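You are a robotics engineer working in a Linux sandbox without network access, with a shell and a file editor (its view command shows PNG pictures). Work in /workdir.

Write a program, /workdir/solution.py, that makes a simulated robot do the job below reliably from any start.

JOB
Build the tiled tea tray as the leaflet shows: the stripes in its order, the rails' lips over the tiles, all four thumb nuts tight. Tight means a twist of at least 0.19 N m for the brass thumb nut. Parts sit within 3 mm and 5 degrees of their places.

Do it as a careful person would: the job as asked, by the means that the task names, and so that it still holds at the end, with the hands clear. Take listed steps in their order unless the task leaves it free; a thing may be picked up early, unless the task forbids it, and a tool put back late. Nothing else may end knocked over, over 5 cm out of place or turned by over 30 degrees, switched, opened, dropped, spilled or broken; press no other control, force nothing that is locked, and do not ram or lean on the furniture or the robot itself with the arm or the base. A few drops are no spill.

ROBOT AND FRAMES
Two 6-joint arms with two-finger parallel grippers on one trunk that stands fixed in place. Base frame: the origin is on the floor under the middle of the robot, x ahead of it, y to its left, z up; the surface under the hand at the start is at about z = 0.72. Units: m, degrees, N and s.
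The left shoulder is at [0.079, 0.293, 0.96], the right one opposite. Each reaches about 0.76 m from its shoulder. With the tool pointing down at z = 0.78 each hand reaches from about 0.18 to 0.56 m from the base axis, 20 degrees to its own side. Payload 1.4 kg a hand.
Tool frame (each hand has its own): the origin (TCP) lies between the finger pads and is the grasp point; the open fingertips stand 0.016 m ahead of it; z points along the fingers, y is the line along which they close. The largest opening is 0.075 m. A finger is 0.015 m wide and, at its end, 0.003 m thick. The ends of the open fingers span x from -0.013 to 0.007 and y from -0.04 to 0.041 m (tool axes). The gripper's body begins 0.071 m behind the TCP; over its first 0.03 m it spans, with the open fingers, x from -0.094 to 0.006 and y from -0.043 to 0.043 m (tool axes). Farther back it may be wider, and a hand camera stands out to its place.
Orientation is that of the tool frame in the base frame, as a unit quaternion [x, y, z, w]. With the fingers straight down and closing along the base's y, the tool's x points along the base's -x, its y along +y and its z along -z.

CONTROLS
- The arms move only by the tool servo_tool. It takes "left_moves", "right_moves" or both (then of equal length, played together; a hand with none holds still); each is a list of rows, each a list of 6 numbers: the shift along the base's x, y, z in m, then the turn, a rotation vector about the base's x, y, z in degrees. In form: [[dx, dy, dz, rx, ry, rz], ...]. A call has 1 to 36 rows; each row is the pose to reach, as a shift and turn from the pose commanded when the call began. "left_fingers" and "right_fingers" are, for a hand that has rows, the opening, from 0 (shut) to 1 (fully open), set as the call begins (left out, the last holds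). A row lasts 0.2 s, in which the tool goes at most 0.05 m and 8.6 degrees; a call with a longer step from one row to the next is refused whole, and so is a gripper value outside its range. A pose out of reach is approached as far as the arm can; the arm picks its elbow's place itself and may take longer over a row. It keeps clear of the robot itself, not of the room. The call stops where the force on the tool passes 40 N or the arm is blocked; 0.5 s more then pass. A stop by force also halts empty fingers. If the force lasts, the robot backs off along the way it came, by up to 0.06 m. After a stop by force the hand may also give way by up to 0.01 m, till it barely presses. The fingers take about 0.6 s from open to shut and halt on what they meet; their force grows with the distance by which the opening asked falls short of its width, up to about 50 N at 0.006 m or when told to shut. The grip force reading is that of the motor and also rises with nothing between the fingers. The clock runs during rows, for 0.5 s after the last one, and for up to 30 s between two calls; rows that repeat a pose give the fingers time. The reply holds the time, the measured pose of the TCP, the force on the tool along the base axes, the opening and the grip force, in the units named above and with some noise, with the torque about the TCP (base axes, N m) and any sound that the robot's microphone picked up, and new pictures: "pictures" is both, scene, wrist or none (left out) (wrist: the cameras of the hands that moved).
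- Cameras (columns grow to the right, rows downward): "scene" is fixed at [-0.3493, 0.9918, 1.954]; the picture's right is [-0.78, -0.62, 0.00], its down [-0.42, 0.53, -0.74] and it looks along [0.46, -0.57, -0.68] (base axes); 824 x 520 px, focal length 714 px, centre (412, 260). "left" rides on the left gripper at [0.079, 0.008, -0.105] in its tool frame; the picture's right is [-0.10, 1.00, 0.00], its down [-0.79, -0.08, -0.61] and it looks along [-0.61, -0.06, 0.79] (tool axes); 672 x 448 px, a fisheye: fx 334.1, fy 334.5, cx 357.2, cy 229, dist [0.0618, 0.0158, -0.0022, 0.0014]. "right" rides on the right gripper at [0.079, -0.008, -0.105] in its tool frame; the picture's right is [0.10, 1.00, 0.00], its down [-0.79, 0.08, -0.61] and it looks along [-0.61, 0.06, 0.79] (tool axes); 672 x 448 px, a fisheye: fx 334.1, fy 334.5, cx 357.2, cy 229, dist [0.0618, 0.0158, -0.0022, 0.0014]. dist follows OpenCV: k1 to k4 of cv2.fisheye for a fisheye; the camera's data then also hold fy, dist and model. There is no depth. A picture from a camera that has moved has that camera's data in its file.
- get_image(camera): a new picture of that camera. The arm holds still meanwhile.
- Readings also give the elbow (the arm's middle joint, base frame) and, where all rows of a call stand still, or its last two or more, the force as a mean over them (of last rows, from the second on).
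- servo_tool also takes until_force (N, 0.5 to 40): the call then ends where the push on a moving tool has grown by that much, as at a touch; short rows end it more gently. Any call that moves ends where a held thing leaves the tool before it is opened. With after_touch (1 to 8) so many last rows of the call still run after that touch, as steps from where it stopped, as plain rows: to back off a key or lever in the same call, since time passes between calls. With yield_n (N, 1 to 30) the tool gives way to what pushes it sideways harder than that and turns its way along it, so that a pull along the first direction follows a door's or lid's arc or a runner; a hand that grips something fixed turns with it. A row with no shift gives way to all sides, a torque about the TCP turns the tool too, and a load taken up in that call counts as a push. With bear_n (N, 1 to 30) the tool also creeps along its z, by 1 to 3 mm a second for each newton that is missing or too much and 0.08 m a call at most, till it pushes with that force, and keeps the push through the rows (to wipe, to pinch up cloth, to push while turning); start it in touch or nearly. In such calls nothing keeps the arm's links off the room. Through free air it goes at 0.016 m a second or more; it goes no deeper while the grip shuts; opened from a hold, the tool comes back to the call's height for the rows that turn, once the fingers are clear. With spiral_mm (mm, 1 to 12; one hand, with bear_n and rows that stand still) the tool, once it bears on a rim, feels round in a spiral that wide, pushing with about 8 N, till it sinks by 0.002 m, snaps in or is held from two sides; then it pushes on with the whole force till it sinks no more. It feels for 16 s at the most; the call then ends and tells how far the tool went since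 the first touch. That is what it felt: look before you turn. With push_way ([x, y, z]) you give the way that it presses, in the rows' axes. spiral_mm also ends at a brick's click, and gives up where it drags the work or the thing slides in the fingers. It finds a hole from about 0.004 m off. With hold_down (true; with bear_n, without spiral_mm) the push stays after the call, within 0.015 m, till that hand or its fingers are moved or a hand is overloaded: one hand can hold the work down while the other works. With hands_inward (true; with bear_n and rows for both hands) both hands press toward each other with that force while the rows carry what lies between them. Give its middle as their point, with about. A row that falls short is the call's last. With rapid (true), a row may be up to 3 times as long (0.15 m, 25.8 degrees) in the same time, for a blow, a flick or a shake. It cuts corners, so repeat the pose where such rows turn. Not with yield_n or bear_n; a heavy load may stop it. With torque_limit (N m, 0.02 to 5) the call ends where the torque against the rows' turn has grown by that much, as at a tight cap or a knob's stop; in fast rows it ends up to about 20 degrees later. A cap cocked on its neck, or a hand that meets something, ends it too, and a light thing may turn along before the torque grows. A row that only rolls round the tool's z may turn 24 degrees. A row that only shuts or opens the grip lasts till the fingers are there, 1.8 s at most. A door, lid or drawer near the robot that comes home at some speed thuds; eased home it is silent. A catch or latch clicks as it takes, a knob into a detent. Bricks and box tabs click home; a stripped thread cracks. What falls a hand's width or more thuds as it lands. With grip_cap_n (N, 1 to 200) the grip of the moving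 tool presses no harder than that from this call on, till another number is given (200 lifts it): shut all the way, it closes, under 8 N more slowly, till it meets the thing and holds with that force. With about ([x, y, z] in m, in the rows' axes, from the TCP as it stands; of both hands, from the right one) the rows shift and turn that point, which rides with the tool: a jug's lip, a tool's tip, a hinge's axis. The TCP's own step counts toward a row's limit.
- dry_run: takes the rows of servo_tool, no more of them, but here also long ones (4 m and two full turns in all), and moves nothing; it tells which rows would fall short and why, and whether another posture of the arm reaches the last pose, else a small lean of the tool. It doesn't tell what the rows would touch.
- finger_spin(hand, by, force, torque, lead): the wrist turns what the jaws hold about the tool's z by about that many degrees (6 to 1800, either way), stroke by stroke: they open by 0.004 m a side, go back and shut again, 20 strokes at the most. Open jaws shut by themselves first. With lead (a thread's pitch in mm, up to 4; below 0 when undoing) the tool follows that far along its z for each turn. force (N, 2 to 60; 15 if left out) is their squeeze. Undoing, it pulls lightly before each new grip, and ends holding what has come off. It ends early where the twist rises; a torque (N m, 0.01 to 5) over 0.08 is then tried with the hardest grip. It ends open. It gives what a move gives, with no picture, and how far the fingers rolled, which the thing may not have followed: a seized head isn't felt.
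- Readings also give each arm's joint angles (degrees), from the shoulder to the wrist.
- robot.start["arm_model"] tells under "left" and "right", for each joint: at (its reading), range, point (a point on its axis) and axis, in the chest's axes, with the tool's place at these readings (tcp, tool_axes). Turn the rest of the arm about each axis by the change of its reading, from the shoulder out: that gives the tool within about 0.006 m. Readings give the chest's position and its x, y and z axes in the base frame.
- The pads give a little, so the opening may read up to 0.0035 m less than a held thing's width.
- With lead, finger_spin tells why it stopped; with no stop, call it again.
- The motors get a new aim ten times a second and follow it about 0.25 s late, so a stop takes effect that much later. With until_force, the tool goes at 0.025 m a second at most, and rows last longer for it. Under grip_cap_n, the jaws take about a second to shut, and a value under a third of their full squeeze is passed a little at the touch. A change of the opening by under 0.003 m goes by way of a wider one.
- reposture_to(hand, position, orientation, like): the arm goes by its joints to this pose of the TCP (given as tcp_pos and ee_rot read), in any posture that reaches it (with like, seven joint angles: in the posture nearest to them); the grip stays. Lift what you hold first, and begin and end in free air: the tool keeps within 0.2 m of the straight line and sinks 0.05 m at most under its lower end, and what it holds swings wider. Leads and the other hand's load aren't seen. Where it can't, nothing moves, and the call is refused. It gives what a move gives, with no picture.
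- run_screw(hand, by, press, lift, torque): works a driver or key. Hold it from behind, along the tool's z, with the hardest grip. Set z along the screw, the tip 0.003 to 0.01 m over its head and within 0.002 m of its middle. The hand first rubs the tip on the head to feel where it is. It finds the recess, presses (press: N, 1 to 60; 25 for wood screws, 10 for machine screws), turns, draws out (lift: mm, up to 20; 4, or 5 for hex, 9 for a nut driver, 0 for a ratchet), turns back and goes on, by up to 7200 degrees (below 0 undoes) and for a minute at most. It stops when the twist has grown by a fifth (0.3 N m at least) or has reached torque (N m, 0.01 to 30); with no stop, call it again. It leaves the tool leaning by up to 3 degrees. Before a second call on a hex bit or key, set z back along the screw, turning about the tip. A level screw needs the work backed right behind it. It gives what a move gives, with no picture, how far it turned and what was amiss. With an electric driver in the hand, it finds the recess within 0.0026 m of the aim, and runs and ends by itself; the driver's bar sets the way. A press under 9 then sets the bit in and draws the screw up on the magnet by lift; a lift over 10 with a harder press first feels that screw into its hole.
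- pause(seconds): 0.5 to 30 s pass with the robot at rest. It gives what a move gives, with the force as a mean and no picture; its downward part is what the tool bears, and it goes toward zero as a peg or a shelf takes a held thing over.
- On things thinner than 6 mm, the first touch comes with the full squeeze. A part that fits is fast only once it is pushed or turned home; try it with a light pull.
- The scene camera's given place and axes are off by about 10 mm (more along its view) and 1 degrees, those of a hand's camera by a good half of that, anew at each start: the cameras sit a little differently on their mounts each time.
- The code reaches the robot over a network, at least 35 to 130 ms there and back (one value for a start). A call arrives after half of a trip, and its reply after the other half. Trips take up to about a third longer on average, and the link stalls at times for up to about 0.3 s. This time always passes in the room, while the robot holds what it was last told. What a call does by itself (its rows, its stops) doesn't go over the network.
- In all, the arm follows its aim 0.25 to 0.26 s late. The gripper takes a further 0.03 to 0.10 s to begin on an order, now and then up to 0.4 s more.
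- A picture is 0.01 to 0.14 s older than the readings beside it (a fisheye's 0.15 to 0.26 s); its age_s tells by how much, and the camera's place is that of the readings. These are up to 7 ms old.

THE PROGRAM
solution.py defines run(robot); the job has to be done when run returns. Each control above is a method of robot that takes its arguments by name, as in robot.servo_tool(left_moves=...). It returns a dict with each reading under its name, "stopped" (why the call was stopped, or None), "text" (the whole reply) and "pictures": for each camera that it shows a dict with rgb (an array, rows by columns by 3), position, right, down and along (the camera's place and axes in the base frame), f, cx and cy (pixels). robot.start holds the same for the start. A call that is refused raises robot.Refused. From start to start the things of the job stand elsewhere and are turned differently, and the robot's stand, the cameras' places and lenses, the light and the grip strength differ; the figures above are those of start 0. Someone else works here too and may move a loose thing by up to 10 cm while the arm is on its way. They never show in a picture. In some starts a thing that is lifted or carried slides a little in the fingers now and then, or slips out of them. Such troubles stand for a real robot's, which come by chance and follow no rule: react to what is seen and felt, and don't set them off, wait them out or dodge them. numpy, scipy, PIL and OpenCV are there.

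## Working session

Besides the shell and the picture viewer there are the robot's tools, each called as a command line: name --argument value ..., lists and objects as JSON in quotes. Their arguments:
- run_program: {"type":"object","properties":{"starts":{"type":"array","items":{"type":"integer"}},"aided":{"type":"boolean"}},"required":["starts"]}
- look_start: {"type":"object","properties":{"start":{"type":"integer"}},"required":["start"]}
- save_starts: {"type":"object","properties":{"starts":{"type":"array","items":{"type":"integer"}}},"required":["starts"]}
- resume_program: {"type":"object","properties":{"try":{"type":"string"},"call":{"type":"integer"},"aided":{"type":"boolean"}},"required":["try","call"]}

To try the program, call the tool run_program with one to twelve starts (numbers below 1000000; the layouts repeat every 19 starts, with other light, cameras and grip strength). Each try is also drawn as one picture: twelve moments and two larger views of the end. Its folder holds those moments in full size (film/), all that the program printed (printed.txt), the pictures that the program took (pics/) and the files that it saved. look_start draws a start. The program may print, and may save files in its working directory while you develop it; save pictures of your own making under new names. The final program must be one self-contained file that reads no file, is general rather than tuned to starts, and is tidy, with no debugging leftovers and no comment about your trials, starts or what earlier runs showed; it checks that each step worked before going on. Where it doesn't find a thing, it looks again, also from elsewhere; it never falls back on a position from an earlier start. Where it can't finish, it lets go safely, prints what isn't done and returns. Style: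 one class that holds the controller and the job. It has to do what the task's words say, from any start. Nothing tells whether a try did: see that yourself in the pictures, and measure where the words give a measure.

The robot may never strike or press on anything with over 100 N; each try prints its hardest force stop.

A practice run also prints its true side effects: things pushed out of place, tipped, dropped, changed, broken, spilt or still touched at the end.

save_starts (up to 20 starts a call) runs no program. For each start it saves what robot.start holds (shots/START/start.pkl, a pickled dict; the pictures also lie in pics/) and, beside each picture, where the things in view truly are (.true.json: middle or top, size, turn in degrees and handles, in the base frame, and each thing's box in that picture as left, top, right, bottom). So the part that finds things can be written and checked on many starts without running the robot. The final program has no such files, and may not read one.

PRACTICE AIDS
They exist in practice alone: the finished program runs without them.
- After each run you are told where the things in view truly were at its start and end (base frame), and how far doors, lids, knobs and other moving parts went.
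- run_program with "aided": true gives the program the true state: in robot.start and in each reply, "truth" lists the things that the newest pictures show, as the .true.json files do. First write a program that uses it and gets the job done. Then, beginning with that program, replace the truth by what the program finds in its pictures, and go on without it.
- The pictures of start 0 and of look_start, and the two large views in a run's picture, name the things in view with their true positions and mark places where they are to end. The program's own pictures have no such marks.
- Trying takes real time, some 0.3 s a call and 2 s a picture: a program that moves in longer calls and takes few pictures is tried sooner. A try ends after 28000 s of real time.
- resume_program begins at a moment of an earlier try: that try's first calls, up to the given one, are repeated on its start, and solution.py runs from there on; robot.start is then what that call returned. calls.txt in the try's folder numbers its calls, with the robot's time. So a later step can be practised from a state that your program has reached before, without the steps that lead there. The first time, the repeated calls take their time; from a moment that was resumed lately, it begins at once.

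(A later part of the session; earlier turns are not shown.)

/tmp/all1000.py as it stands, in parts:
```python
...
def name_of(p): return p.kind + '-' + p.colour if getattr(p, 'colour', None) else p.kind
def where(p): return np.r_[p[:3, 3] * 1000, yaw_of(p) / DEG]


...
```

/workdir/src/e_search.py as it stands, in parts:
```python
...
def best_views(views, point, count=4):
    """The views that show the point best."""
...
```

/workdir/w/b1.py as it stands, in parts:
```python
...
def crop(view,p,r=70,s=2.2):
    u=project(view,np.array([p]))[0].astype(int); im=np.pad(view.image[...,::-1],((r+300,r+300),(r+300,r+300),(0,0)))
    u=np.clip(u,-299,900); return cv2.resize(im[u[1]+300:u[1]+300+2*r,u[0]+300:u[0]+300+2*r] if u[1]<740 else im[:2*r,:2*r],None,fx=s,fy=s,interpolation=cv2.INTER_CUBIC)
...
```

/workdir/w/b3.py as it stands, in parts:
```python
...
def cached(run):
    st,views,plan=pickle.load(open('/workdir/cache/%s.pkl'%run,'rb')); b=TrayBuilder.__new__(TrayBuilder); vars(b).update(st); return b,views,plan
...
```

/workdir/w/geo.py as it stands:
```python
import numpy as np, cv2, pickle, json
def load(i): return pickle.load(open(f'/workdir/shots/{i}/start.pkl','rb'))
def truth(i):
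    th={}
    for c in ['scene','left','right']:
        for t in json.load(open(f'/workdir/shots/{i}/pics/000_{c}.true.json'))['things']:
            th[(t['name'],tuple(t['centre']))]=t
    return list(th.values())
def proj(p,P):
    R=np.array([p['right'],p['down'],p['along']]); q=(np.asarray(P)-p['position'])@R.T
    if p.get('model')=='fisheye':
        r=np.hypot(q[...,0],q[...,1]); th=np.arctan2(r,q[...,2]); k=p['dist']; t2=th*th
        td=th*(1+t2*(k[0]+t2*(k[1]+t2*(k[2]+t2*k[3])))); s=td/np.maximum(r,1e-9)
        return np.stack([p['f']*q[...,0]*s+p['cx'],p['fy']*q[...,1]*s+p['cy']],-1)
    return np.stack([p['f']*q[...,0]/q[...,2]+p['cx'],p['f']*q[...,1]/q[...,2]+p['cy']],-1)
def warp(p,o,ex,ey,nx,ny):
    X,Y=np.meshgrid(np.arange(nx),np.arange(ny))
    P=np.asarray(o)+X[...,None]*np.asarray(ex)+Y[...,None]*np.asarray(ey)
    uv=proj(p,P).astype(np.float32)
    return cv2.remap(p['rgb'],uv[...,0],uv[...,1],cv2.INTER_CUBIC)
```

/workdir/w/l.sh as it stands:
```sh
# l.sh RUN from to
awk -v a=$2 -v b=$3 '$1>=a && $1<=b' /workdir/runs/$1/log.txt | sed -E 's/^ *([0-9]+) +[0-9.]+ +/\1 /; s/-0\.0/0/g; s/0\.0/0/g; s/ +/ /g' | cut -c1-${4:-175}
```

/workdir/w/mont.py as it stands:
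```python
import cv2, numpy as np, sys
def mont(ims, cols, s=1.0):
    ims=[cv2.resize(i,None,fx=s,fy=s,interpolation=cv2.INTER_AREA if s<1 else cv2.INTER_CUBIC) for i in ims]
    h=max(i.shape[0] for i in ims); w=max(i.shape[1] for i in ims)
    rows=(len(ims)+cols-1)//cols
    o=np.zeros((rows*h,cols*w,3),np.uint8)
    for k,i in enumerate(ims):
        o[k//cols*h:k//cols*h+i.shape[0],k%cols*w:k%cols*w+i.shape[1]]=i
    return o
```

```bash
cd /workdir && bash w/l.sh 015_start98 505 560 200
```

```text
505 . r [353.2 -106.9 782.6 113.7] lag [1.5 -0.6 0.1 -0.1 -0.2 -0.2] F [-2.7 0.1 0.2] Mz 02 G 0 gap 33.6 PIC 
505 look [0.2 -0.2 -0.3 0 0.1 0] fix [-1.3 -1.6 0.9 0 0.2 -0.1] share 0.69
505 NUT 0.73 [-0.3 -0.1 2.0]
506 . r [349.9 -104.6 782.7 66.4] lag [0 0 0 0 0 0] F [-1.9 -1.5 0.2] Mz -0.10 G 12 gap 24.6 stopped in row 6 (right hand): the torque grew by the amount asked; the commanded pose is now the measured 
507 . r [351.4 -105.7 782.9 114.3] lag [0 0.4 0.4 0 0.2 0.6] F [1.4 0.9 -0.3] Mz 06 G 0 gap 33.7 PIC 
507 look [-0.2 0.4 -0.3 0.1 -0.1 -0.2] fix [-1.5 -1.2 0.6 0.1 0.1 -0.3] share 0.69
507 NUT 0.72 [-0.3 -0.1 2.0]
508 . r [349.6 -107.2 783.0 74.4] lag [-0.1 -0.3 -0.4 -0.1 0.1 0.7] F [1.6 0.9 0] Mz 02 G 0 gap 33.7 
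509 . r [350.2 -106.9 782.5 73.9] lag [0.4 -0.3 -1.2 0.1 0 0.7] F [1.4 1.1 -1.3] Mz 01 G 0 gap 33.7 
510 . r [349.5 -107.0 782.2 67.7] lag [0.1 -0.5 -1.5 0 0.4 0.6] F [1.2 1.0 -0.7] Mz 01 G 0 gap 33.7 
511 . r [347.9 -106.8 782.5 67.6] lag [-1.5 -0.3 -1.2 0 0.5 0.6] F [-2.8 -1.8 -0.3] Mz 03 G 35 gap 24.7 
512 . r [347.7 -106.8 783.1 62.9] lag [-1.2 -0.6 -0.6 -0.2 -0.1 1.7] F [4.6 1.0 0.3] Mz 0.28 G 35 gap 24.7 
513 . r [347.2 -106.8 783.0 57.4] lag [-1.2 -0.9 -0.7 0 0.1 2.2] F [3.2 -0.1 -0.7] Mz 0.31 G 35 gap 24.7 
514 . r [346.7 -106.4 782.9 52.2] lag [-1.3 -0.8 -0.8 -0.4 0.1 3.0] F [3.7 0.3 0.4] Mz 0.35 G 35 gap 24.7 
514 TWIST idle 03 [25.0 28.0 32.0]
515 . r [346.8 -106.1 783.0 50] lag [-1.2 -0.5 -0.7 0.3 0.3 1.0] F [1.9 1.0 -0.6] Mz 04 G 0 gap 33.6 
516 . r [348.4 -107.6 807.5 50.2] lag [1.2 -1.7 -1.2 -0.1 0.4 0.3] F [-0.6 2.3 -1.6] Mz 01 G 0 gap 33.6 PIC 
516 look [0.1 0 0.4 -0.1 0 0.4] fix [-1.4 -1.1 1.0 0 0.1 0.1] share 0.63
516 NUT 0.62 [-0.2 -0.1 2.2]
516 STEP 21 nut 4
517 . r [337.9 -267.7 849.7 -27.4] lag [0.3 0.6 0 0.3 -0.3 0.9] F [1.4 0.5 -1.0] Mz 01 G 45 gap 0 PIC 
517 look [0 0 0 0 0 0] fix [0 0 0 0 0 0] share None
518 . r [335.0 -295.8 849.7 32.2] lag [0.4 0.3 0.4 0.1 0 -0.1] F [-0.8 0.9 0.3] Mz 02 G 44 gap 0 PIC 
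518 look [0 0 0 0 0 0] fix [0 0 0 0 0 0] share None
518 scan [354.7 -288.5 720] missing []
519 . r [293.1 -317.6 774.8 -83.2] lag [-1.1 -0.2 -0.9 -0.1 0 0.1] F [-1.7 1.4 1.2] Mz 01 G 0 gap 36.9 PIC 
519 look [-0.7 0.6 1.5 0 0 0] fix [-0.7 0.6 1.5 0 0 0] share 0.40 focus 0.51 [291.8 -317.2 723.4 -0.5] tilt 17.40
519 PLAN nut [291.8 -317.2 723.4 -0.5] right cost 1.64 off 2.21 rot [-0.5 8.0 7.0] spot [393.5 -7.6 740 -88.7]
520 . r [295.1 -318.3 748.6 -83.0] lag [0.5 -0.6 0.7 -0.1 0 0.3] F [-0.4 -0.6 1.3] Mz 00 G 0 gap 36.9 
521 . r [294.5 -317.4 747.6 -83.4] lag [0.2 -0.2 0.4 -0.3 0 0.1] F [2.0 -1.1 3.3] Mz 03 G 0 gap 37.1 
522 . r [296.9 -316.0 747.6 -83.3] lag [2.6 1.2 0.4 -0.1 -0.5 0.2] F [0.1 -1.4 3.4] Mz 03 G 58 gap 14.1 
522 gripped nut gap 14.10 of 25.60
522 TROUBLE the fingers missed the nut
523 . r [294.8 -316.3 747.7 -83.3] lag [0.5 0.9 0.5 -0.1 0 0.2] F [-0.3 0.1 3.2] Mz 00 G 0 gap 22.2 
524 . r [297.4 -317.1 823.1 -83.5] lag [0.8 -0.2 -1.7 0 0 -0.2] F [0.3 -1.2 -2.4] Mz 02 G 0 gap 22.2 
525 . r [275.9 -293.6 849.1 -34.5] lag [-1.3 0.6 0.6 0 0.2 -0.3] F [-2.2 -0.2 0.6] Mz 01 G 43 gap 0 PIC 
525 look [0.7 -0.6 -1.5 0 0 0] fix [0 0 0 0 0 0] share None
526 . r [280.8 -321.9 850.6 26.1] lag [0.1 -0.2 1.0 -0.1 0.1 -0.1] F [-2.4 0.4 0.1] Mz 03 G 43 gap 0 PIC 
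526 look [0 0 0 0 0 0] fix [0 0 0 0 0 0] share None
526 scan [291.6 -315.4 720] missing []
527 . r [294.8 -312.2 768.8 -14.6] lag [1.2 -1.0 0.3 0 -0.2 -0.1] F [-0.7 1.4 2.1] Mz 00 G 0 gap 36.9 PIC 
527 look [-0.1 0.2 -0.8 0 0 0] fix [-0.1 0.2 -0.8 0 0 0] share 0.41 focus 0.54 [289.9 -314.8 722.6 -0.1] tilt 12.30
527 PLAN nut [289.9 -314.8 722.6 -0.1] right cost 0.35 off 00 rot [0 0 0] spot [392.4 42.4 740 -88.7]
528 . r [291.0 -312.4 744.0 -15.1] lag [-2.1 -0.6 -0.2 0.1 -0.1 0.2] F [-1.1 0.4 0.8] Mz 01 G 0 gap 36.9 
529 . r [292.8 -312.0 744.3 -15.3] lag [-2.0 -0.6 -0.1 0.2 0.1 0.2] F [-2.7 -0.2 0.7] Mz 01 G 0 gap 36.9 
530 . r [293.6 -312.3 744.4 -15.3] lag [-1.2 -0.9 0 0.2 0.2 0.2] F [-1.5 1.1 0.6] Mz 02 G 57 gap 25.8 
530 gripped nut gap 25.80 of 25.60
531 . r [293.4 -313.3 758.0 -15.4] lag [-0.4 -0.9 -1.2 0 -0.3 -0.1] F [1.2 0.9 -3.3] Mz 01 G 58 gap 25.8 
532 . r [393.5 50.6 780.8 46.0] lag [-0.7 -1.0 1.9 0.2 -0.1 -0.1] F [-0.9 -0.8 1.0] Mz 01 G 58 gap 25.8 PIC 
532 look [0.5 -2.0 0.5 0.2 0.1 -0.1] fix [0.5 -2.0 0.5 0.2 0.1 -0.1] share 0.73 held 0.30 [0.1 0.5 20] [0.1 0.2 -15.0]
533 . r [393.3 53.7 765.3 46.3] lag [-0.2 0.3 1.8 0 0.1 0] F [-4.3 -6.3 1.8] Mz 02 G 58 gap 25.8 
534 . r [392.8 52.8 764.8 46.2] lag [-0.7 -0.6 1.3 -0.2 0.1 -0.1] F [0 0.8 1.2] Mz 02 G 0 gap 36.5 
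535 . r [395.5 55.2 791.0 46.3] lag [2.5 2.2 0.2 0.4 -0.4 0.1] F [-4.2 -5.1 0.4] Mz 02 G 0 gap 36.5 PIC 
535 look [0.6 -0.5 0.1 0 -0.1 -0.2] fix [1.1 -2.5 0.6 0.2 0 -0.3] share 0.73 focus 0.44 [395.7 43.7 739.6 61.3] tilt 0.55
536 . r [393.0 53.6 786.3 46.6] lag [-1.5 0 -1.1 -0.3 0.3 0.1] F [4.6 5.2 -0.5] Mz 03 G 0 gap 36.5 PIC 
536 look [2.6 1.7 1.7 0.3 -0.3 0.2] fix [3.6 -0.8 2.3 0.5 -0.3 -0.2] share 0.71 focus 0.51 [395.2 41.2 744.9 61.1] tilt 10.78
537 . r [266.2 -486.2 954.1 -41.7] lag [-1.3 0 0.9 0.2 -0.1 0.2] F [1.6 -1.0 1.7] Mz 01 G 0 gap 36.5 
538 . l [393.7 40.7 794.7 -13.3] lag [-4.0 -2.7 4.6 0.3 0.2 0.1] F [0.9 -0.3 0.2] Mz 01 G 0 gap 36.4 PIC 
538 look [1.3 -1.3 -0.5 0.3 0.1 -0.1] fix [1.3 -1.3 -0.5 0.3 0.1 -0.1] share 0.64 focus 0.25 [393.3 39.9 744.8 61.1] tilt 12.05
538 TROUBLE the nut is not where it was
539 . l [392.6 40.9 793.8 -13.3] lag [-3.1 -1.5 1.2 0.4 0.3 0.1] F [0.7 -0.3 0] Mz 00 G 0 gap 44.3 
540 . l [391.1 39.2 824.5 -13.0] lag [-1.6 -2.1 0.6 0.4 0.3 0.3] F [2.5 -1.3 -1.2] Mz 01 G 0 gap 44.3 
541 . l [375.9 66.3 857.4 -66.8] lag [-1.3 0.6 0.8 0.6 0 0.4] F [-1.4 2.2 -1.3] Mz 03 G 41 gap 0.1 PIC 
541 look [-0.6 1.7 -0.1 -0.2 0 0.3] fix [0.9 0.2 -0.5 0.1 0 0.2] share 0.72
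542 . l [366.4 38.4 858.2 -7.5] lag [-1.2 0.6 0.8 0 0.1 0.2] F [2.0 -1.4 -0.2] Mz 01 G 41 gap 0.1 PIC 
542 look [0.5 -0.7 0.4 0.2 0.1 0] fix [1.5 -0.5 -0.1 0.3 0.1 0.2] share 0.67
542 scan [393.3 39.9 720] missing []
543 . l [557.0 233.7 772.2 0.9] lag [-2.9 -1.0 0.8 0.3 0.3 0.4] F [2.5 1.3 0] Mz 01 G 0 gap 37.0 PIC 
543 look [-0.1 0.8 0 0 0 0] fix [-0.1 0.8 0 0 0 0] share 04 focus 02 [559.4 230.2 728.0 0] tilt 00
543 TROUBLE the nut is not where it was
544 . l [557.7 233.2 772.7 0.8] lag [-1.1 -1.5 1.3 0.4 0.2 0.3] F [-4.4 0.5 0.6] Mz 02 G 0 gap 44.8 
545 . l [555.8 232.7 821.3 0.8] lag [-1.9 -0.7 0.2 0 0.1 0] F [6.7 -0.4 -0.1] Mz 05 G 0 gap 44.8 
546 . l [533.4 243.6 855.3 -37.0] lag [-2.2 0.3 0.7 0.5 0.2 0.4] F [4.5 -1.0 0.1] Mz 03 G 40 gap 0.2 PIC 
546 look [0.1 -0.8 0 0 0 0] fix [0 0 0 0 0 0] share None
547 . l [541.3 216.2 856.5 22.7] lag [1.5 -0.1 1.5 0 -0.1 0.2] F [-4.6 1.0 -0.9] Mz 00 G 40 gap 0.2 PIC 
547 look [0 0 0 0 0 0] fix [0 0 0 0 0 0] share None
547 scan [559.4 230.2 720] missing []
548 . l [266.7 481.7 948.9 42.6] lag [1.8 -0.2 0.5 0 0 0.3] F [-1.3 -1.8 -1.2] Mz 07 G 40 gap 0.2 
549 . r [391.5 38.8 787.3 74.5] lag [0 -1.9 -0.3 0 -0.2 -0.2] F [0.5 0.5 0.4] Mz 03 G 0 gap 36.5 PIC 
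549 look [0.1 -1.2 0.7 0.2 0.3 0] fix [0.1 -1.2 0.7 0.2 0.3 0] share 0.72 focus 0.38 [392.3 36.3 739.8 -0.3] tilt 16.91
549 PLAN nut [392.3 36.3 739.8 -0.3] right cost 0.47 off -2.23 rot [0 -8.0 0] spot [427.4 43.1 740 -88.7]
550 . r [393.8 44.3 761.7 74.7] lag [1.0 -1.7 0.8 0.4 0.1 -0.1] F [-0.5 -1.0 1.1] Mz 02 G 0 gap 36.5 
551 . r [393.1 46.8 760.8 74.9] lag [1.0 -0.6 0.4 0.3 0 0] F [-2.2 -3.5 1.3] Mz 04 G 0 gap 36.5 
552 . r [393.3 46.9 760.8 74.8] lag [1.2 -0.5 0.4 0.4 0 0] F [2.2 3.4 1.6] Mz 01 G 58 gap 24.7 
552 gripped nut gap 24.70 of 25.60
553 . r [394.4 46.2 773.7 74.8] lag [1.1 -0.7 -2.0 -0.1 0 0] F [-4.1 -3.4 -0.9] Mz 00 G 58 gap 24.7 
554 . r [429.7 52.3 780 46.3] lag [0.9 0.1 0.2 0.3 0 0.2] F [-0.9 0.6 0.4] Mz 00 G 58 gap 24.7 PIC 
554 look [-0.4 0.4 0.1 0 -0.1 0] fix [-0.3 -0.7 0.6 0.1 0.2 0] share 0.70 held 0.29 [-0.5 -1.4 16.7] [2.2 -10.9 75.1]
555 . r [429.4 52.1 765.6 46.2] lag [0.3 0.4 0.8 0.4 -0.1 0.1] F [-3.9 -3.5 0.7] Mz 01 G 58 gap 24.7 
556 . r [430.1 51.6 765.4 46.2] lag [1.0 -0.1 0.6 0.2 0.1 0.1] F [-5.0 -3.1 0.9] Mz 02 G 0 gap 36.4 
557 . r [430.5 52.2 789.8 46.2] lag [0.3 0.5 -1.5 0 0 0] F [3.1 4.3 -0.7] Mz 00 G 0 gap 36.4 PIC 
557 look [0.1 -0.5 -0.7 0 0 0] fix [-0.2 -1.3 -0.1 0.2 0.2 0] share 0.72 focus 0.32 [424.8 46.6 740.3 -28.6] tilt 14.64
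558 . r [427.9 54.5 788.0 61.2] lag [0.9 -2.1 -0.5 0 0.1 -0.1] F [3.4 3.0 0.6] Mz 01 G 0 gap 36.4 PIC 
558 look [1.7 -1.4 0.4 -0.1 -0.1 -0.3] fix [1.4 -2.6 0.3 0.1 0 -0.3] share 0.72 focus 0.23 [422.9 46.9 741.6 -29.9] tilt 14.79
558 TROUBLE the nut is not where it was
559 . r [429.4 55.2 789.0 61.3] lag [2.4 -0.9 0.5 0.1 -0.1 -0.1] F [-4.6 -4.5 0.9] Mz 02 G 0 gap 44.3 
560 . r [432.1 56.7 826.2 61.2] lag [2.3 1.3 0.5 0 0 -0.1] F [1.6 2.6 0.4] Mz 03 G 0 gap 44.3 
```

```bash
cd /workdir && python w/v.py 015_start98 519:220,130,260,220 527:220,130,260,220 532:220,130,260,220 535:220,130,260,220 538:220,130,260,220 549:220,130,260,220 554:220,130,260,220 558:220,130,260,220 -s 1.7 -c 4 -n
```

```text
(no output)
```

View /workdir/w/a.png

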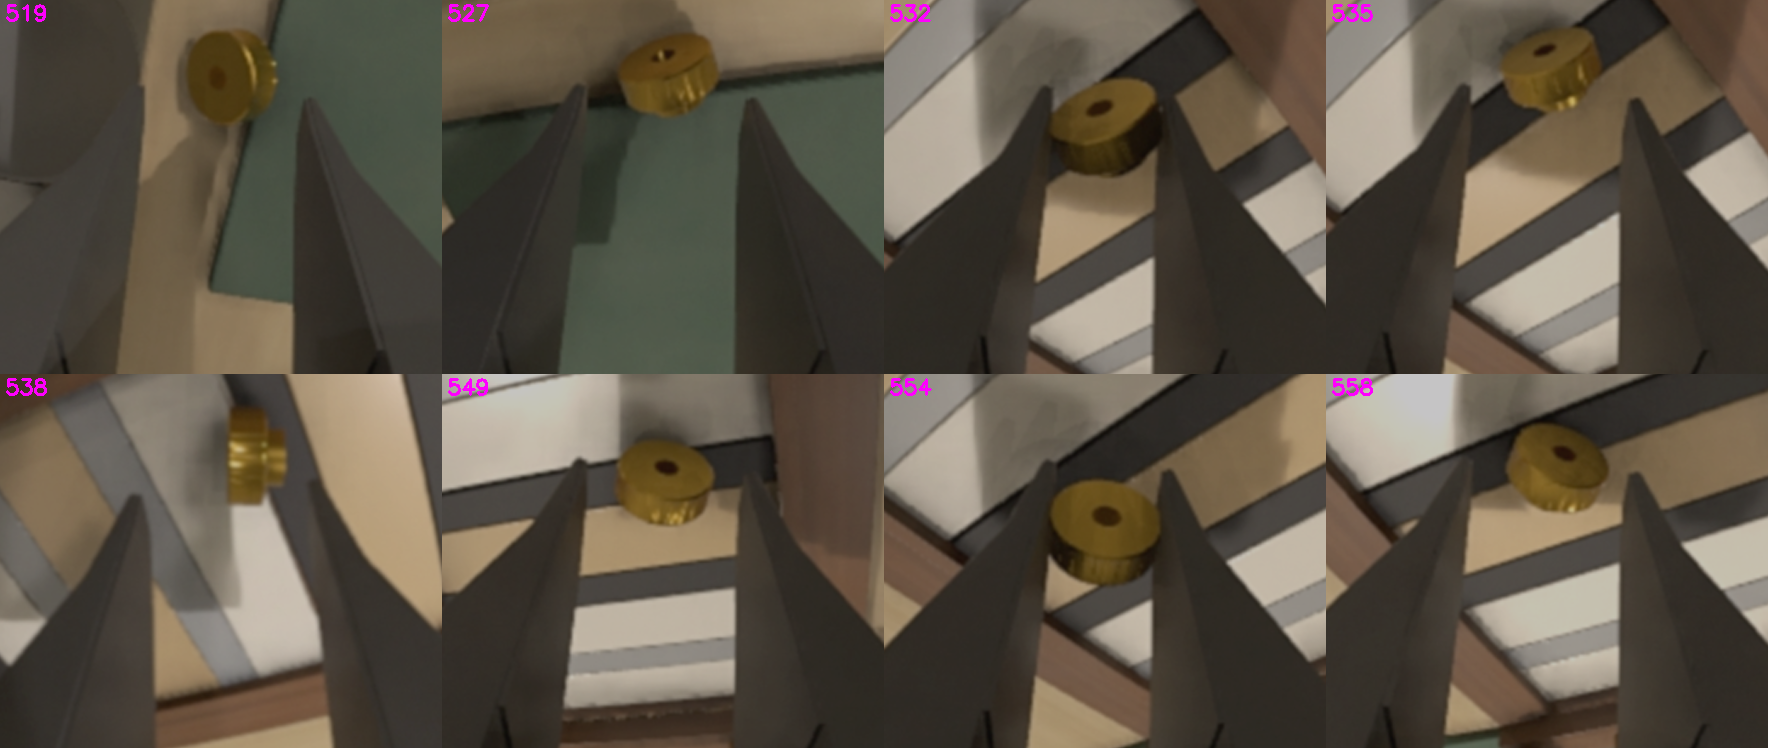

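```bash
cd /workdir && cat w/lib.py | head -70; cat w/b1.py w/b2.py w/b3.py; ls shots | tr '\n' ' '; grep -n "stock\|PLAN nut\|scan" runs/015_start98/log.txt | cut -c1-160
```

```text
import sys,glob,pickle,json,time,os
sys.path.insert(0,'/workdir/w')
_src=''.join(open(_f).read() for _f in sorted(glob.glob('/workdir/src/[a-z]_*.py'))); open('/tmp/all%d.py'%os.getuid(),'w').write(_src)
exec(compile(_src,'/tmp/all%d.py'%os.getuid(),'exec'))
from mont import mont
from geo import load, truth
np.set_printoptions(suppress=True,precision=2,linewidth=190)
def show_rgb(view,gain=150):
    return (255*np.clip(balanced(view,view.image)[...,::-1]*np.array([.72,1,1.18])*gain/255,0,1)**.75).astype(np.uint8)
def draw(view,parts,scale=1,others=(),gain=150,mask=True):
    im=show_rgb(view,gain)
    if mask:
        cs,_=cv2.findContours(view.clear,cv2.RETR_LIST,cv2.CHAIN_APPROX_NONE); cv2.drawContours(im,cs,-1,(255,120,0),1)
    im=cv2.resize(im,None,fx=scale,fy=scale,interpolation=cv2.INTER_CUBIC)
    for p in parts:
        e=measure(view,p,[q for q in (*parts,*others) if q is not p],3)
        if e is None: continue
        w,_=agreement(e,1.3)
        for u,k in zip(project(view,e.points),w):
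            cv2.circle(im,tuple(np.round(((u+.5)*scale-.5)*16).astype(int).tolist()),int(14+5*scale),(0,255,0) if k>.35 else (0,0,255),-1,cv2.LINE_AA,4)
    return im
def plan_rgb(plan,gain=150):
    c=plan.colour; g=c[...,0]; b=(c[...,2]+g)  # log channels
    M=np.array([[0, 1, 0], [1, -1.7, 0.7], [0, -1, 1]])
    rgb=np.exp(c@np.linalg.inv(M).T)*plan.seen[...,None]
    return np.ascontiguousarray((255*np.clip(rgb[...,::-1]*np.array([.72,1,1.18])*gain/255,0,1)**.75).astype(np.uint8).transpose(1,0,2)[::-1])
def tpose(t):
    "true pose of a truth entry as a part"
    n=t['name']; c=t['centre']; a=t['yaw']*DEG; z=t['foot_top_z'][0]
    if 'board' in n: return make_part('board',pose=flat_pose(c[0],c[1],z,a))
    if 'tile' in n: return make_part('tile',n.split()[1],flat_pose(c[0],c[1],c[2]-.005,a+np.pi/2))
    if 'rail' in n: return make_part('rail',pose=flat_pose(c[0],c[1],z,a)@rigid((0,-.0025,0)))
    if 'bar' in n: return make_part('bar',pose=flat_pose(c[0],c[1],z,a+np.pi/2))
def rundir(r): return r if '/' in r else '/workdir/runs/'+r
def replies(r,want=None):
    "call number -> (name, args, reply); pictures decoded only for the wanted calls"
    out={}; f=open(rundir(r)+'/replies.pkl','rb')
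    while True:
        try: n,name,k,rep=pickle.load(f)
        except (EOFError,pickle.UnpicklingError): break
        if want is not None and n not in want: rep['pictures']={}
        for p in rep['pictures'].values(): p['rgb']=cv2.imdecode(p['rgb'],1)
        out[n]=(name,k,rep)
    return out
def state(path):
    n,st,extra=pickle.load(open(path,'rb'))
    b=TrayBuilder.__new__(TrayBuilder); vars(b).update(st); _S.calls=n
    return b,extra
def states(r,name): return sorted(glob.glob(rundir(r)+'/st/*_%s.pkl'%name))
S=_S
from lib import *
def state(run,pat):
    n,st,ex=pickle.load(open(sorted(glob.glob('/workdir/runs/%s/st/*%s*.pkl'%(run,pat)))[0],'rb'))
    b=TrayBuilder.__new__(TrayBuilder); vars(b).update(st); return b,ex
def crop(view,p,r=70,s=2.2):
    u=project(view,np.array([p]))[0].astype(int); im=np.pad(view.image[...,::-1],((r+300,r+300),(r+300,r+300),(0,0)))
    u=np.clip(u,-299,900); return cv2.resize(im[u[1]+300:u[1]+300+2*r,u[0]+300:u[0]+300+2*r] if u[1]<740 else im[:2*r,:2*r],None,fx=s,fy=s,interpolation=cv2.INTER_CUBIC)
if __name__=='__main__':
    rows=[]
    for run,pats,p in (('015_start97',('0162_scan','0177_scan'),(.614,.097,.725)),('015_start95',('step9',),(.662,.246,.725))):
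        ims=[]
        if run.endswith('97'):
            for pat in pats:
                b,(views,place)=state(run,pat); ims+=[crop(v,p,110,1.4) for v in views]
        else:
            b,(sightings,shots)=state(run,'shots')
            views=best_views([b.develop(s) for s in sightings+shots],np.array(p),4); ims=[crop(v,p,110,1.4) for v in views]
        rows.append(np.hstack((ims+[0*ims[0]]*4)[:4]))
    cv2.imwrite('/workdir/w/a.png',np.vstack(rows))
from lib import *
from b1 import state
for run in sys.argv[1:]:
    b,(sightings,shots)=state(run,'shots')
    b.board=make_part('board',pose=b.board.pose); b.lost=None
    views,plan=b.take_stock(sightings,shots)
    pickle.dump((vars(b),views,plan),open('/workdir/cache/%s.pkl'%run,'wb'))
    print(run,'missing',b.missing(),[(name_of(p),np.round(where(p.pose)).astype(int).tolist(),round(p.merit,2)) for p in b.parts if p.colour=='beige' or p.merit<.6],flush=True)
from lib import *
import lib
def cached(run):
    st,views,plan=pickle.load(open('/workdir/cache/%s.pkl'%run,'rb')); b=TrayBuilder.__new__(TrayBuilder); vars(b).update(st); return b,views,plan
def true_in_model(b,L,name='beige'):
    T=truth(L); B=[t for t in T if 'board' in t['name']][0]
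    M=b.board.pose@inverse(flat_pose(*B['centre'][:2],TABLE,B['yaw']*DEG))
    return [M@flat_pose(*t['centre'][:2],t['centre'][2]-.005,(t['yaw']+90)*DEG) for t in T if name in t['name']]
if __name__=='__main__':
  ims=[]
  for run,L in (('014_start76',0),('015_start95',0),('012_start59',2),('014_start78',2),('015_start97',2)):
    b,views,plan=cached(run)
    P=min(true_in_model(b,L),key=lambda P:P[2,3])
    g=[q for q in guess_places(plan,[('tile','beige')],b.things())]
    near=[i for i,q in enumerate(g) if norm(np.array(q[1:3])-P[:2,3])<.02 and abs(wrap(q[3]-yaw_of(P),np.pi))<.15]
    S_=find_strips(plan,[(.14,.03)])[(.14,.03)]; k=(norm(S_[:,1:3]-P[:2,3])<.02)&(np.abs(wrap(S_[:,3]-yaw_of(P),np.pi))<.15)
    p=make_part('tile','beige',P); vs=best_views(views,P[:3,3]); m=fit_loose(vs,p,b.mats,b.things())
    print(run,where(P),'guess rank',near,'strip',S_[k,0].max() if k.any() else None,'fit',round(m,2),where(p.pose),support(vs,p,b.things()),colour_name(top_colours(vs,p,b.things()),['white','beige','mat','walnut']))
    out=[]
    for v in vs:
        e=measure(v,p,b.things(),3)
        if e is None: continue
        w,_=agreement(e,1.3); u=project(v,np.array([p.pose[:3,3]]))[0].astype(int)
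        im=np.pad(draw(v,[p],2,b.things(),mask=False),((400,400),(400,400),(0,0))); out.append(im[2*u[1]+400-110:2*u[1]+400+110,2*u[0]+400-150:2*u[0]+400+150])
    ims.append(np.hstack((out+[0*out[0]]*4)[:4]))
  cv2.imwrite('/workdir/w/a.png',np.vstack(ims))
0 1 10 11 12 13 14 15 16 17 18 2 3 4 5 6 7 8 9 78:  28  110.7 stock 20 missing []
79:  28  110.7 stock 19 missing [('nut', None)]
80:  28  110.7 stock 19 missing [('nut', None)]
765: 333  791.6 PLAN nut [265.6 -365.5 720.0 0.2] right cost 3.30 off 4.41 rot [0.0 16.0 0.0] spot None
881: 393  969.0 PLAN nut [405.7 -306.2 728.0 0.2] right cost 0.16 off -2.23 rot [0.0 -8.0 0.0] spot [427.4 43.1 740.0 -88.7]
896: 403  994.8 PLAN nut [426.6 41.9 741.1 46.4] left cost 0.01 off 0.00 rot [0.0 0.0 0.0] spot None
1014: 465 1174.9 PLAN nut [447.3 -438.8 720.0 0.2] right cost 0.00 off 0.00 rot [0.0 0.0 0.0] spot None
1118: 518 1329.7 scan [354.7 -288.5 720.0] missing []
1121: 519 1338.2 PLAN nut [291.8 -317.2 723.4 -0.5] right cost 1.64 off 2.21 rot [-0.5 8.0 7.0] spot [393.5 -7.6 740.0 -88.7]
1133: 526 1353.3 scan [291.6 -315.4 720.0] missing []
1136: 527 1359.7 PLAN nut [289.9 -314.8 722.6 -0.1] right cost 0.35 off 0.00 rot [0.0 0.0 0.0] spot [392.4 42.4 740.0 -88.7]
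1160: 542 1402.2 scan [393.3 39.9 720.0] missing []
1170: 547 1418.9 scan [559.4 230.2 720.0] missing []
1174: 549 1431.8 PLAN nut [392.3 36.3 739.8 -0.3] right cost 0.47 off -2.23 rot [0.0 -8.0 0.0] spot [427.4 43.1 740.0 -88.7]
1196: 563 1472.3 scan [422.9 46.9 720.0] missing []
1206: 568 1490.0 scan [552.6 229.3 720.0] missing []
1218: 575 1518.4 scan [430.8 39.8 720.0] missing [('nut', None)]
1224: 578 1531.2 scan [354.7 -288.5 720.0] missing [('nut', None)]
1229: 580 1539.5 scan [629.6 -52.4 720.0] missing [('nut', None)]
1234: 582 1547.6 scan [634.0 -252.4 720.0] missing [('nut', None)]
1239: 584 1555.8 scan [477.1 -395.9 720.0] missing [('nut', None)]
1244: 586 1562.8 scan [493.6 -235.5 720.0] missing [('nut', None)]
1249: 588 1571.5 scan [359.2 -38.4 720.0] missing [('nut', None)]
1255: 591 1584.8 scan [340.2 371.3 720.0] missing [('nut', None)]
1260: 593 1593.4 scan [625.2 147.5 720.0] missing [('nut', None)]
1265: 595 1600.6 scan [620.8 347.5 720.0] missing [('nut', None)]
1270: 597 1607.6 scan [457.8 483.9 720.0] missing [('nut', None)]
1275: 599 1615.6 scan [481.3 324.4 720.0] missing [('nut', None)]
1280: 601 1625.5 scan [355.7 121.6 720.0] missing [('nut', None)]
```

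```bash
cd /workdir && ls -d runs/*/st/*shots* | sed 's/runs\///; s/\/st.*//' | awk -F'start' '{printf "%s(L%d) ", $0, $2%19}'; cat > w/n1.py <<'E'
from lib import *
from b1 import state, crop
from b3 import cached
b,views,plan=cached('015_start98')
for p in b.parts:
    if p.kind!='tile': print(name_of(p),where(p.pose),p.merit)
ims=[]
for p in ((.292,-.317,.73),(.2656,-.3655,.73),(.405,-.306,.73),(.447,-.4388,.73)):
    vs=best_views(views,np.array(p),4); ims.append(np.hstack(([crop(v,p,45,3) for v in vs]*4)[:4]))
cv2.imwrite('/workdir/w/a.png',np.vstack(ims))
E
cd w && OMP_NUM_THREADS=1 python n1.py
```

```text
005_start19(L0) 005_start20(L1) 005_start24(L5) 005_start31(L12) 005_start34(L15) 005_start36(L17) 007_start18(L18) 007_start6(L6) 008_start18(L18) 008_start4(L4) 008_start6(L6) 008_start7(L7) 009_start40(L2) 009_start41(L3) 009_start42(L4) 009_start45(L7) 009_start46(L8) 009_start47(L9) 009_start48(L10) 009_start49(L11) 009_start51(L13) 009_start54(L16) 012_start59(L2) 012_start60(L3) 012_start61(L4) 012_start63(L6) 012_start64(L7) 012_start65(L8) 012_start66(L9) 012_start67(L10) 012_start70(L13) 012_start71(L14) 012_start73(L16) 012_start75(L18) 014_start76(L0) 014_start77(L1) 014_start78(L2) 014_start79(L3) 014_start80(L4) 014_start81(L5) 014_start82(L6) 014_start87(L11) 014_start88(L12) 014_start90(L14) 014_start91(L15) 014_start93(L17) 015_start100(L5) 015_start101(L6) 015_start102(L7) 015_start103(L8) 015_start104(L9) 015_start105(L10) 015_start106(L11) 015_start95(L0) 015_start96(L1) 015_start97(L2) 015_start98(L3) 015_start99(L4) rail [ 475.39 -243.72  728.     -0.4 ] 0.7820263747030465
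rail [ 475.74 -185.89  728.     -0.38] 0.5788902404788199
nut [ 404.97 -305.3   728.      0.18] 0.870634978681769
nut [ 265.86 -365.32  720.      0.18] 0.8575634681920302
nut [ 446.8  -437.83  720.      0.18] 0.7238600505389065
bar [ 544.59 -368.52  728.     -0.43] 0.6854590964530344
bar [ 545.08 -306.18  728.     -0.39] 0.5776311386474883
```

View /workdir/w/a.png

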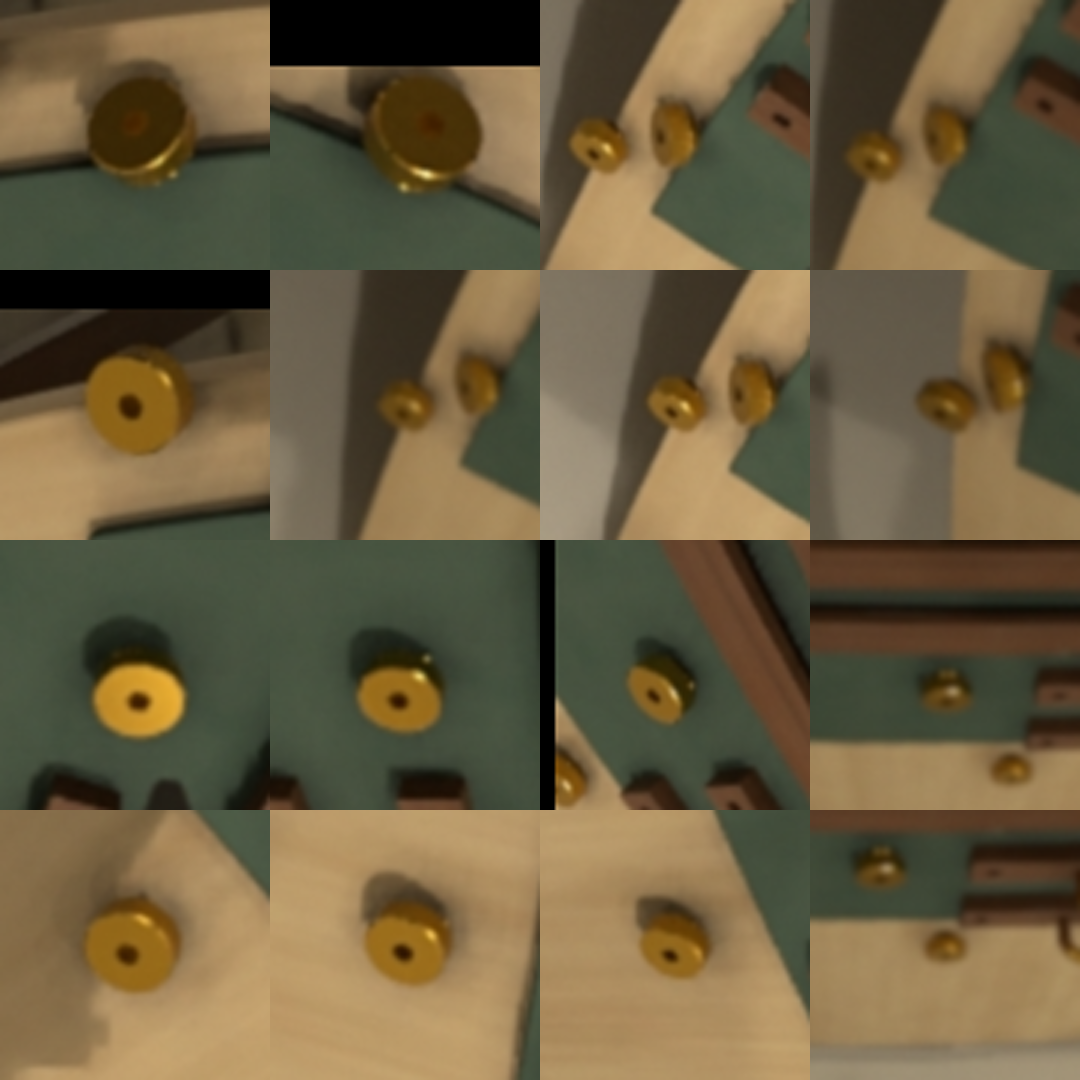

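```bash
cd /workdir && bash w/l.sh 015_start103 322 336 210; echo; bash w/l.sh 015_start104 172 190 210
```

```text
322 . l [450.1 242.7 795.4 0.9] lag [-0.1 -1.1 -2.8 0 0.2 0.2] F [1.5 0.2 -1.6] Mz 01 G 52 gap 22.1 PIC 
322 firm [0.3 0 0 0 0 -0.1] fix [0.1 -0.2 -0.1 0 0.2 -0.1] share 0.72 held 0.76 [20.8 0 21.2] [0 0.3 0.2]
322 line_up [-0.2 0 0.2 0 0.3 0.1]
323 . l [449.7 242.1 780.9 0.8] lag [-0.2 -0.6 -1.3 0 -0.4 0] F [0.8 0 -0.6] Mz 01 G 51 gap 22.1 PIC 
323 firm [-0.2 0.6 0.2 0 0 0.2] fix [-0.2 0.4 0.1 0 0.2 0.1] share 0.72 held 0.77 [20.8 0 21.4] [0 0.5 0.2]
323 PECK bar aim [0 0 0] at [0.4 -0.1 -10.2 0 0.1 0.2] ends [-10.1 -10.4] [ True True]
324 . l [450 241.5 774.8 0.7] lag [-0.1 -0.5 -0.9 0 -0.1 0.1] F [0.4 1.3 0.4] Mz 03 G 52 gap 22.1 PIC 
324 firm [-0.2 0.5 0 0 0 0.1] fix [-0.4 1.0 0.1 0 0.2 0.2] share 0.72 held 0.79 [20.6 0 21.1] [0 0.7 0.2]
324 PECK bar aim [0 0 0] at [0.5 -0.1 -16.1 0 0 0.2] ends [-16.2 -16.1] [ True True]
325 . l [449.9 241.2 769.3 0.7] lag [-0.6 -0.2 -0.6 0 0 0.2] F [-1.2 0.4 0.6] Mz 02 G 51 gap 22.1 
326 . l [450.4 241.1 768.8 0.3] lag [-0.1 -0.3 -1.1 0 0.2 -0.2] F [1.1 0.1 0.4] Mz 02 G 0 gap 34.0 
327 . l [451.6 241.6 805.0 0.3] lag [1.1 0.3 -3.8 0 0 0] F [0 0.3 -1.2] Mz 02 G 0 gap 34.0 PIC 
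327 look [0.6 -0.4 -0.1 0 0 -0.1] fix [0.3 0.6 0 0 0.2 0.1] share 0.72 focus 0.70 [471.5 251.2 747.0 -178.8] tilt 00
327 THREAD end 0.70 [-0.5 0.2 0 0 0 0.2]
328 . l [540.4 240.1 842.2 -40.7] lag [1.6 -0.2 0.2 0.4 -0.1 0.4] F [-5.2 0.3 0.6] Mz 02 G 38 gap 0.1 PIC 
328 look [1.1 1.1 -0.1 -0.1 0.1 0.1] fix [1.1 1.1 -0.1 -0.1 0.1 0.1] share 0.72
329 . l [542.1 238.8 841.0 28.6] lag [0.2 -0.3 -1.2 -0.2 -0.2 -0.4] F [-3.4 0.3 0.5] Mz 02 G 37 gap 0.1 PIC 
329 look [-0.4 -2.4 0.6 0.2 0.3 -0.3] fix [0.7 -1.3 0.5 0.1 0.3 -0.2] share 0.77
330 . l [398.5 242.2 840.4 -43.5] lag [0.1 1.9 -1.7 0 0 0.2] F [2.7 -0.9 -0.3] Mz 04 G 37 gap 0.1 PIC 
330 look [0.9 1.0 0.8 0.1 0.2 0.1] fix [0.9 1.0 0.8 0.1 0.2 0.1] share 0.64
331 . l [402.8 237.6 840.1 25.8] lag [1.2 -1.4 -1.2 0.1 -0.2 -0.4] F [0.2 -0.5 0.3] Mz 02 G 38 gap 0.1 PIC 
331 look [-0.7 -1.5 0.4 -0.1 0.1 -0.2] fix [0.3 -0.5 1.1 0 0.3 -0.1] share 0.76
331 INSPECT bar 0.61 [-1.0 0.2 0.6 0.1 0 0.2]
331 STEP 17 the right bar
332 . l [264.1 479.1 944.1 41.3] lag [-0.4 0.7 -2.4 0.3 -0.1 -0.2] F [-0.5 -0.4 -0.7] Mz 03 G 38 gap 0.1 
333 . r [557.6 -254.9 773.9 3.0] lag [-0.6 -2.3 0 0 -0.2 -0.3] F [-3.1 -0.2 0.4] Mz 00 G 0 gap 34.1 PIC 
333 look [0.4 -0.1 0.4 0 -0.1 0.1] fix [0.4 -0.1 0.4 0 -0.1 0.1] share 02 focus 02 [608.1 -242.0 728.0 0.9] tilt 00
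333 TROUBLE the bar is not where it was
334 . r [556.4 -254.9 772.2 3.4] lag [-1.8 -1.7 -1.7 0.1 -0.1 0.1] F [3.0 0.6 -0.2] Mz 01 G 0 gap 42.0 
335 . r [555.3 -255.0 819.4 3.5] lag [-1.6 -0.1 -1.7 0 0.1 0.1] F [1.3 -0.1 0] Mz 02 G 0 gap 42.0 
336 . r [553.9 -238.7 849.5 -21.2] lag [-1.0 -1.0 -0.7 0.2 -0.1 0.3] F [4.5 0.3 0.1] Mz 03 G 40 gap 0 PIC 
336 look [-0.5 0.8 -0.7 0.1 0 -0.1] fix [-0.3 0.7 -0.2 0.1 0 -0.1] share 0.82

172 . l [413.2 -108.4 762.1 5.8] lag [-0.6 1.3 -1.4 0 0 -0.1] F [6.2 -8.1 -1.4] Mz 01 G 58 gap 28.9 PIC 
172 firm [0.7 0.9 -0.2 0.2 0.2 0.2] fix [0.3 0.3 -0.3 0.1 0.4 -0.1] share 0.77 held 0.77 [-48.1 0.3 21.7] [0 -24.1 0.1]
172 line_up [0.5 0.2 -0.1 0.1 0.2 -0.1]
172 insert [0.5 0.2 0.3 0.1 0.3 -0.1] [0.5 0]
173 . l [414.4 -108.4 763.1 6.1] lag [0.6 1.3 -0.4 -0.1 0 0.1] F [-2.6 3.6 0.8] Mz 01 G 0 gap 36.0 
174 . l [415.0 -106.4 786.5 6.2] lag [0.5 1.6 -2.6 0.1 0 0.1] F [0.2 0.2 -2.0] Mz 00 G 0 gap 36.0 PIC 
174 look [-0.7 -0.9 -0.1 -0.1 -0.1 -0.2] fix [-0.2 -0.6 -0.5 0 0.3 -0.3] share 0.79 focus 0.84 [451.3 -110.6 730 0.7] tilt 00
174 TILE 8 merit 0.84 [0.1 0 0 0 0 -0.2]
174 STEP 10 tile 10
175 . l [262.2 480.2 945.6 47.3] lag [-0.6 1.4 -2.0 0.3 -0.1 0.4] F [1.1 0.5 -0.5] Mz 02 G 0 gap 36.0 
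176 . r [599.6 -14.1 777.2 63.1] lag [-0.5 1.5 0.9 0 0.2 -0.2] F [5.3 2.3 -1.1] Mz 01 G 0 gap 26.8 PIC 
176 look [-1.9 -1.4 1.6 -0.4 -0.2 0.1] fix [-1.9 -1.4 1.6 -0.4 -0.2 0.1] share 0.71 focus 0.72 [627.3 36.0 720 60.8] tilt 00
176 PLAN tile-grey [627.3 36.0 720 60.8] right cost 3.64 off -68.48 rot [0 -32.0 0] spot [450.3 -48.7 740 30.9]
177 . r [601.8 -11.8 750.3 63.1] lag [-1.1 0.1 1.5 -0.2 0.2 -0.1] F [2.4 1.9 0.8] Mz 03 G 0 gap 26.8 
178 . r [603.7 -12.5 747.7 63.1] lag [-0.3 -0.6 0.1 -0.1 0.1 -0.3] F [4.5 2.0 -1.2] Mz 00 G 0 gap 26.8 
179 . r [604.7 -11.2 751.4 63.7] lag [1.1 0.1 2.8 0 -0.2 -0.1] F [-7.0 -3.6 0.6] Mz 04 G 0 gap 26.8 
180 . r [602.7 -11.8 747.2 63.5] lag [0.3 -0.1 0.5 -0.2 -0.1 0.1] F [7.1 2.5 0.7] Mz 03 G 0 gap 26.8 
181 . r [603.1 -11.9 747.2 63.6] lag [0.7 -0.2 0.5 -0.1 -0.4 0] F [-4.8 -1.8 0.6] Mz 00 G 58 gap 15.0 
181 gripped tile-grey gap 15.00 of 16.00
182 . r [601.9 -12.7 760.7 63.4] lag [-1.2 -0.6 -1.3 -0.1 0.4 0] F [-3.0 -2.0 -1.3] Mz 01 G 58 gap 15.0 
183 . r [394.6 -74.0 786.4 31.9] lag [0 0.3 -0.3 -0.2 0.3 0.3] F [0.6 0.9 0.9] Mz 01 G 58 gap 15.0 PIC 
183 wide register 0.22 0.22
183 TROUBLE the board is not where it was
184 . r [393.1 -75.2 784.9 31.9] lag [-1.5 -0.9 -1.8 -0.3 0.5 0.3] F [1.9 1.3 1.2] Mz 01 G 58 gap 15.0 
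185 . r [393.1 -75.5 821.8 31.9] lag [-0.7 -0.5 -3.1 -0.2 0.3 0] F [-0.1 -0.2 -2.9] Mz 01 G 58 gap 15.0 
186 . r [398.8 -22.6 929.6 -1.6] lag [-1.4 -0.5 -0.2 0 0 0.1] F [-4.0 -1.7 -1.6] Mz 01 G 58 gap 15.0 PIC 
187 . r [425.4 -84.4 927.4 69.0] lag [-0.1 0.2 -1.7 -0.2 0 -0.2] F [2.9 1.8 0.2] Mz 00 G 58 gap 15.0 PIC 
187 board again [-1.8 0.9 0 0 0 0.1]
188 . r [422.1 27.5 786.1 31.3] lag [-2.4 -1.9 -0.8 -0.1 0.2 0.1] F [0.9 0.3 1.6] Mz 02 G 58 gap 15.0 PIC 
188 look [-2.8 -1.7 1.5 0.2 0.2 0.2] fix [-2.8 -1.7 1.5 0.2 0.2 0.2] share 0.74 held 0.84 [-68.4 -0.2 19.2] [0 -32.6 0]
189 . r [427.3 31.3 767.7 31.1] lag [-0.3 0.2 -0.4 0 0.1 0.1] F [-1.6 -2.0 1.2] Mz 03 G 58 gap 15.0 
190 . r [428.4 31.7 768.1 31.0] lag [0.8 0.6 0 -0.1 0.1 0] F [-3.0 -1.7 1.6] Mz 00 G 0 gap 26.6 
```

```bash
cd /workdir && ls runs/015_start103/ runs/015_start103/film | head -40; grep -c . runs/015_start103/calls.txt; for s in 95 96 97 98 99 100 101 102 103 104 105 106; do echo -n "$s: "; grep -E "left the tool|thud|sound" runs/015_start$s/log.txt | awk '{printf "%s ", $1}'; echo; done; grep -E "left the tool|thud|sound" runs/015_start10[35]/log.txt | cut -c1-330 | head
```

```text
runs/015_start103/:
calls.txt
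film
film.png
log.txt
looks.pkl
pics
printed.txt
replies.pkl
solution.py
st

runs/015_start103/film:
00_0s.png
01_44s.png
02_106s.png
03_190s.png
04_265s.png
05_364s.png
06_572s.png
07_788s.png
08_978s.png
09_1154s.png
10_1427s.png
11_1601s.png
503
95: 
96: 
97: 
98: 
99: 
100: 
101: 
102: 
103: 
104: 
105: 
106: 183 
```

```bash
cd /workdir && bash w/l.sh 015_start106 182 184 400 | head -5; bash w/l.sh 015_start103 337 341 200; python w/v.py 015_start103 333 336 337 015_start104 183 -s 1.2 -c 2
```

```text
182 . l [515.8 186.3 760.4 -1.8] lag [-0.9 -0.5 -3.1 0.1 0.3 0] F [2.7 -0.9 -1.0] Mz 02 G 55 gap 29.2 
183 . l [409.0 -71.6 818.7 -15.8] lag [0 0 0 0 0 0] F [4.5 -5.5 -0.6] Mz 07 G 35 gap 0 stopped in row 13 (left hand): the held thing left the tool; the commanded pose is now the measured one PIC 
183 TROUBLE the left hand was stopped
184 . l [410 -71.6 819.7 -16.0] lag [1.0 0 1.0 0.1 -0.1 -0.2] F [0.4 0.2 -0.5] Mz 01 G 0 gap 8.0 
337 . r [558.9 -258.6 851.0 38.1] lag [-0.5 -0.6 0.2 0 -0.1 -0.1] F [2.8 1.0 1.0] Mz 01 G 40 gap 0 PIC 
337 look [0.3 -0.7 0.2 -0.1 0 0.1] fix [0 0 0 0 0 0] share None
337 scan [608.1 -242.0 720] missing [('bar', None)]
338 . r [373.7 -224.6 850.4 -16.2] lag [-0.8 1.1 -0.3 -0.1 -0.1 0.1] F [-1.1 -1.0 -0.7] Mz 00 G 40 gap 0 PIC 
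338 look [-0.2 -1.5 -1.0 0.3 0 -0.1] fix [-0.2 -1.5 -1.0 0.3 0 -0.1] share 0.73
339 . r [370.3 -244.5 850.4 43.3] lag [-0.2 0.6 -1.4 0 -0.3 0] F [0.5 -0.6 0.1] Mz 02 G 40 gap 0 PIC 
339 look [-0.1 -0.2 0.5 -0.1 -0.1 0.1] fix [-0.3 -1.7 -0.7 0.2 -0.1 0] share 0.85
339 scan [399.3 -232.9 720] missing [('bar', None)]
340 . r [249.3 -477.9 950.3 -39.7] lag [-1.0 0.3 -0.3 -0.1 -0.1 -0.2] F [-0.1 0.4 -1.1] Mz 04 G 40 gap 0 
341 . l [524.5 71.1 843.2 -56.1] lag [1.3 -0.1 -0.4 -0.1 -0.1 0.1] F [-5.3 2.7 -0.4] Mz 05 G 38 gap 0.1 PIC 
341 look [0.6 1.2 -0.5 0.1 -0.1 -0.1] fix [0.6 1.2 -0.5 0.1 -0.1 -0.1] share 0.74
```

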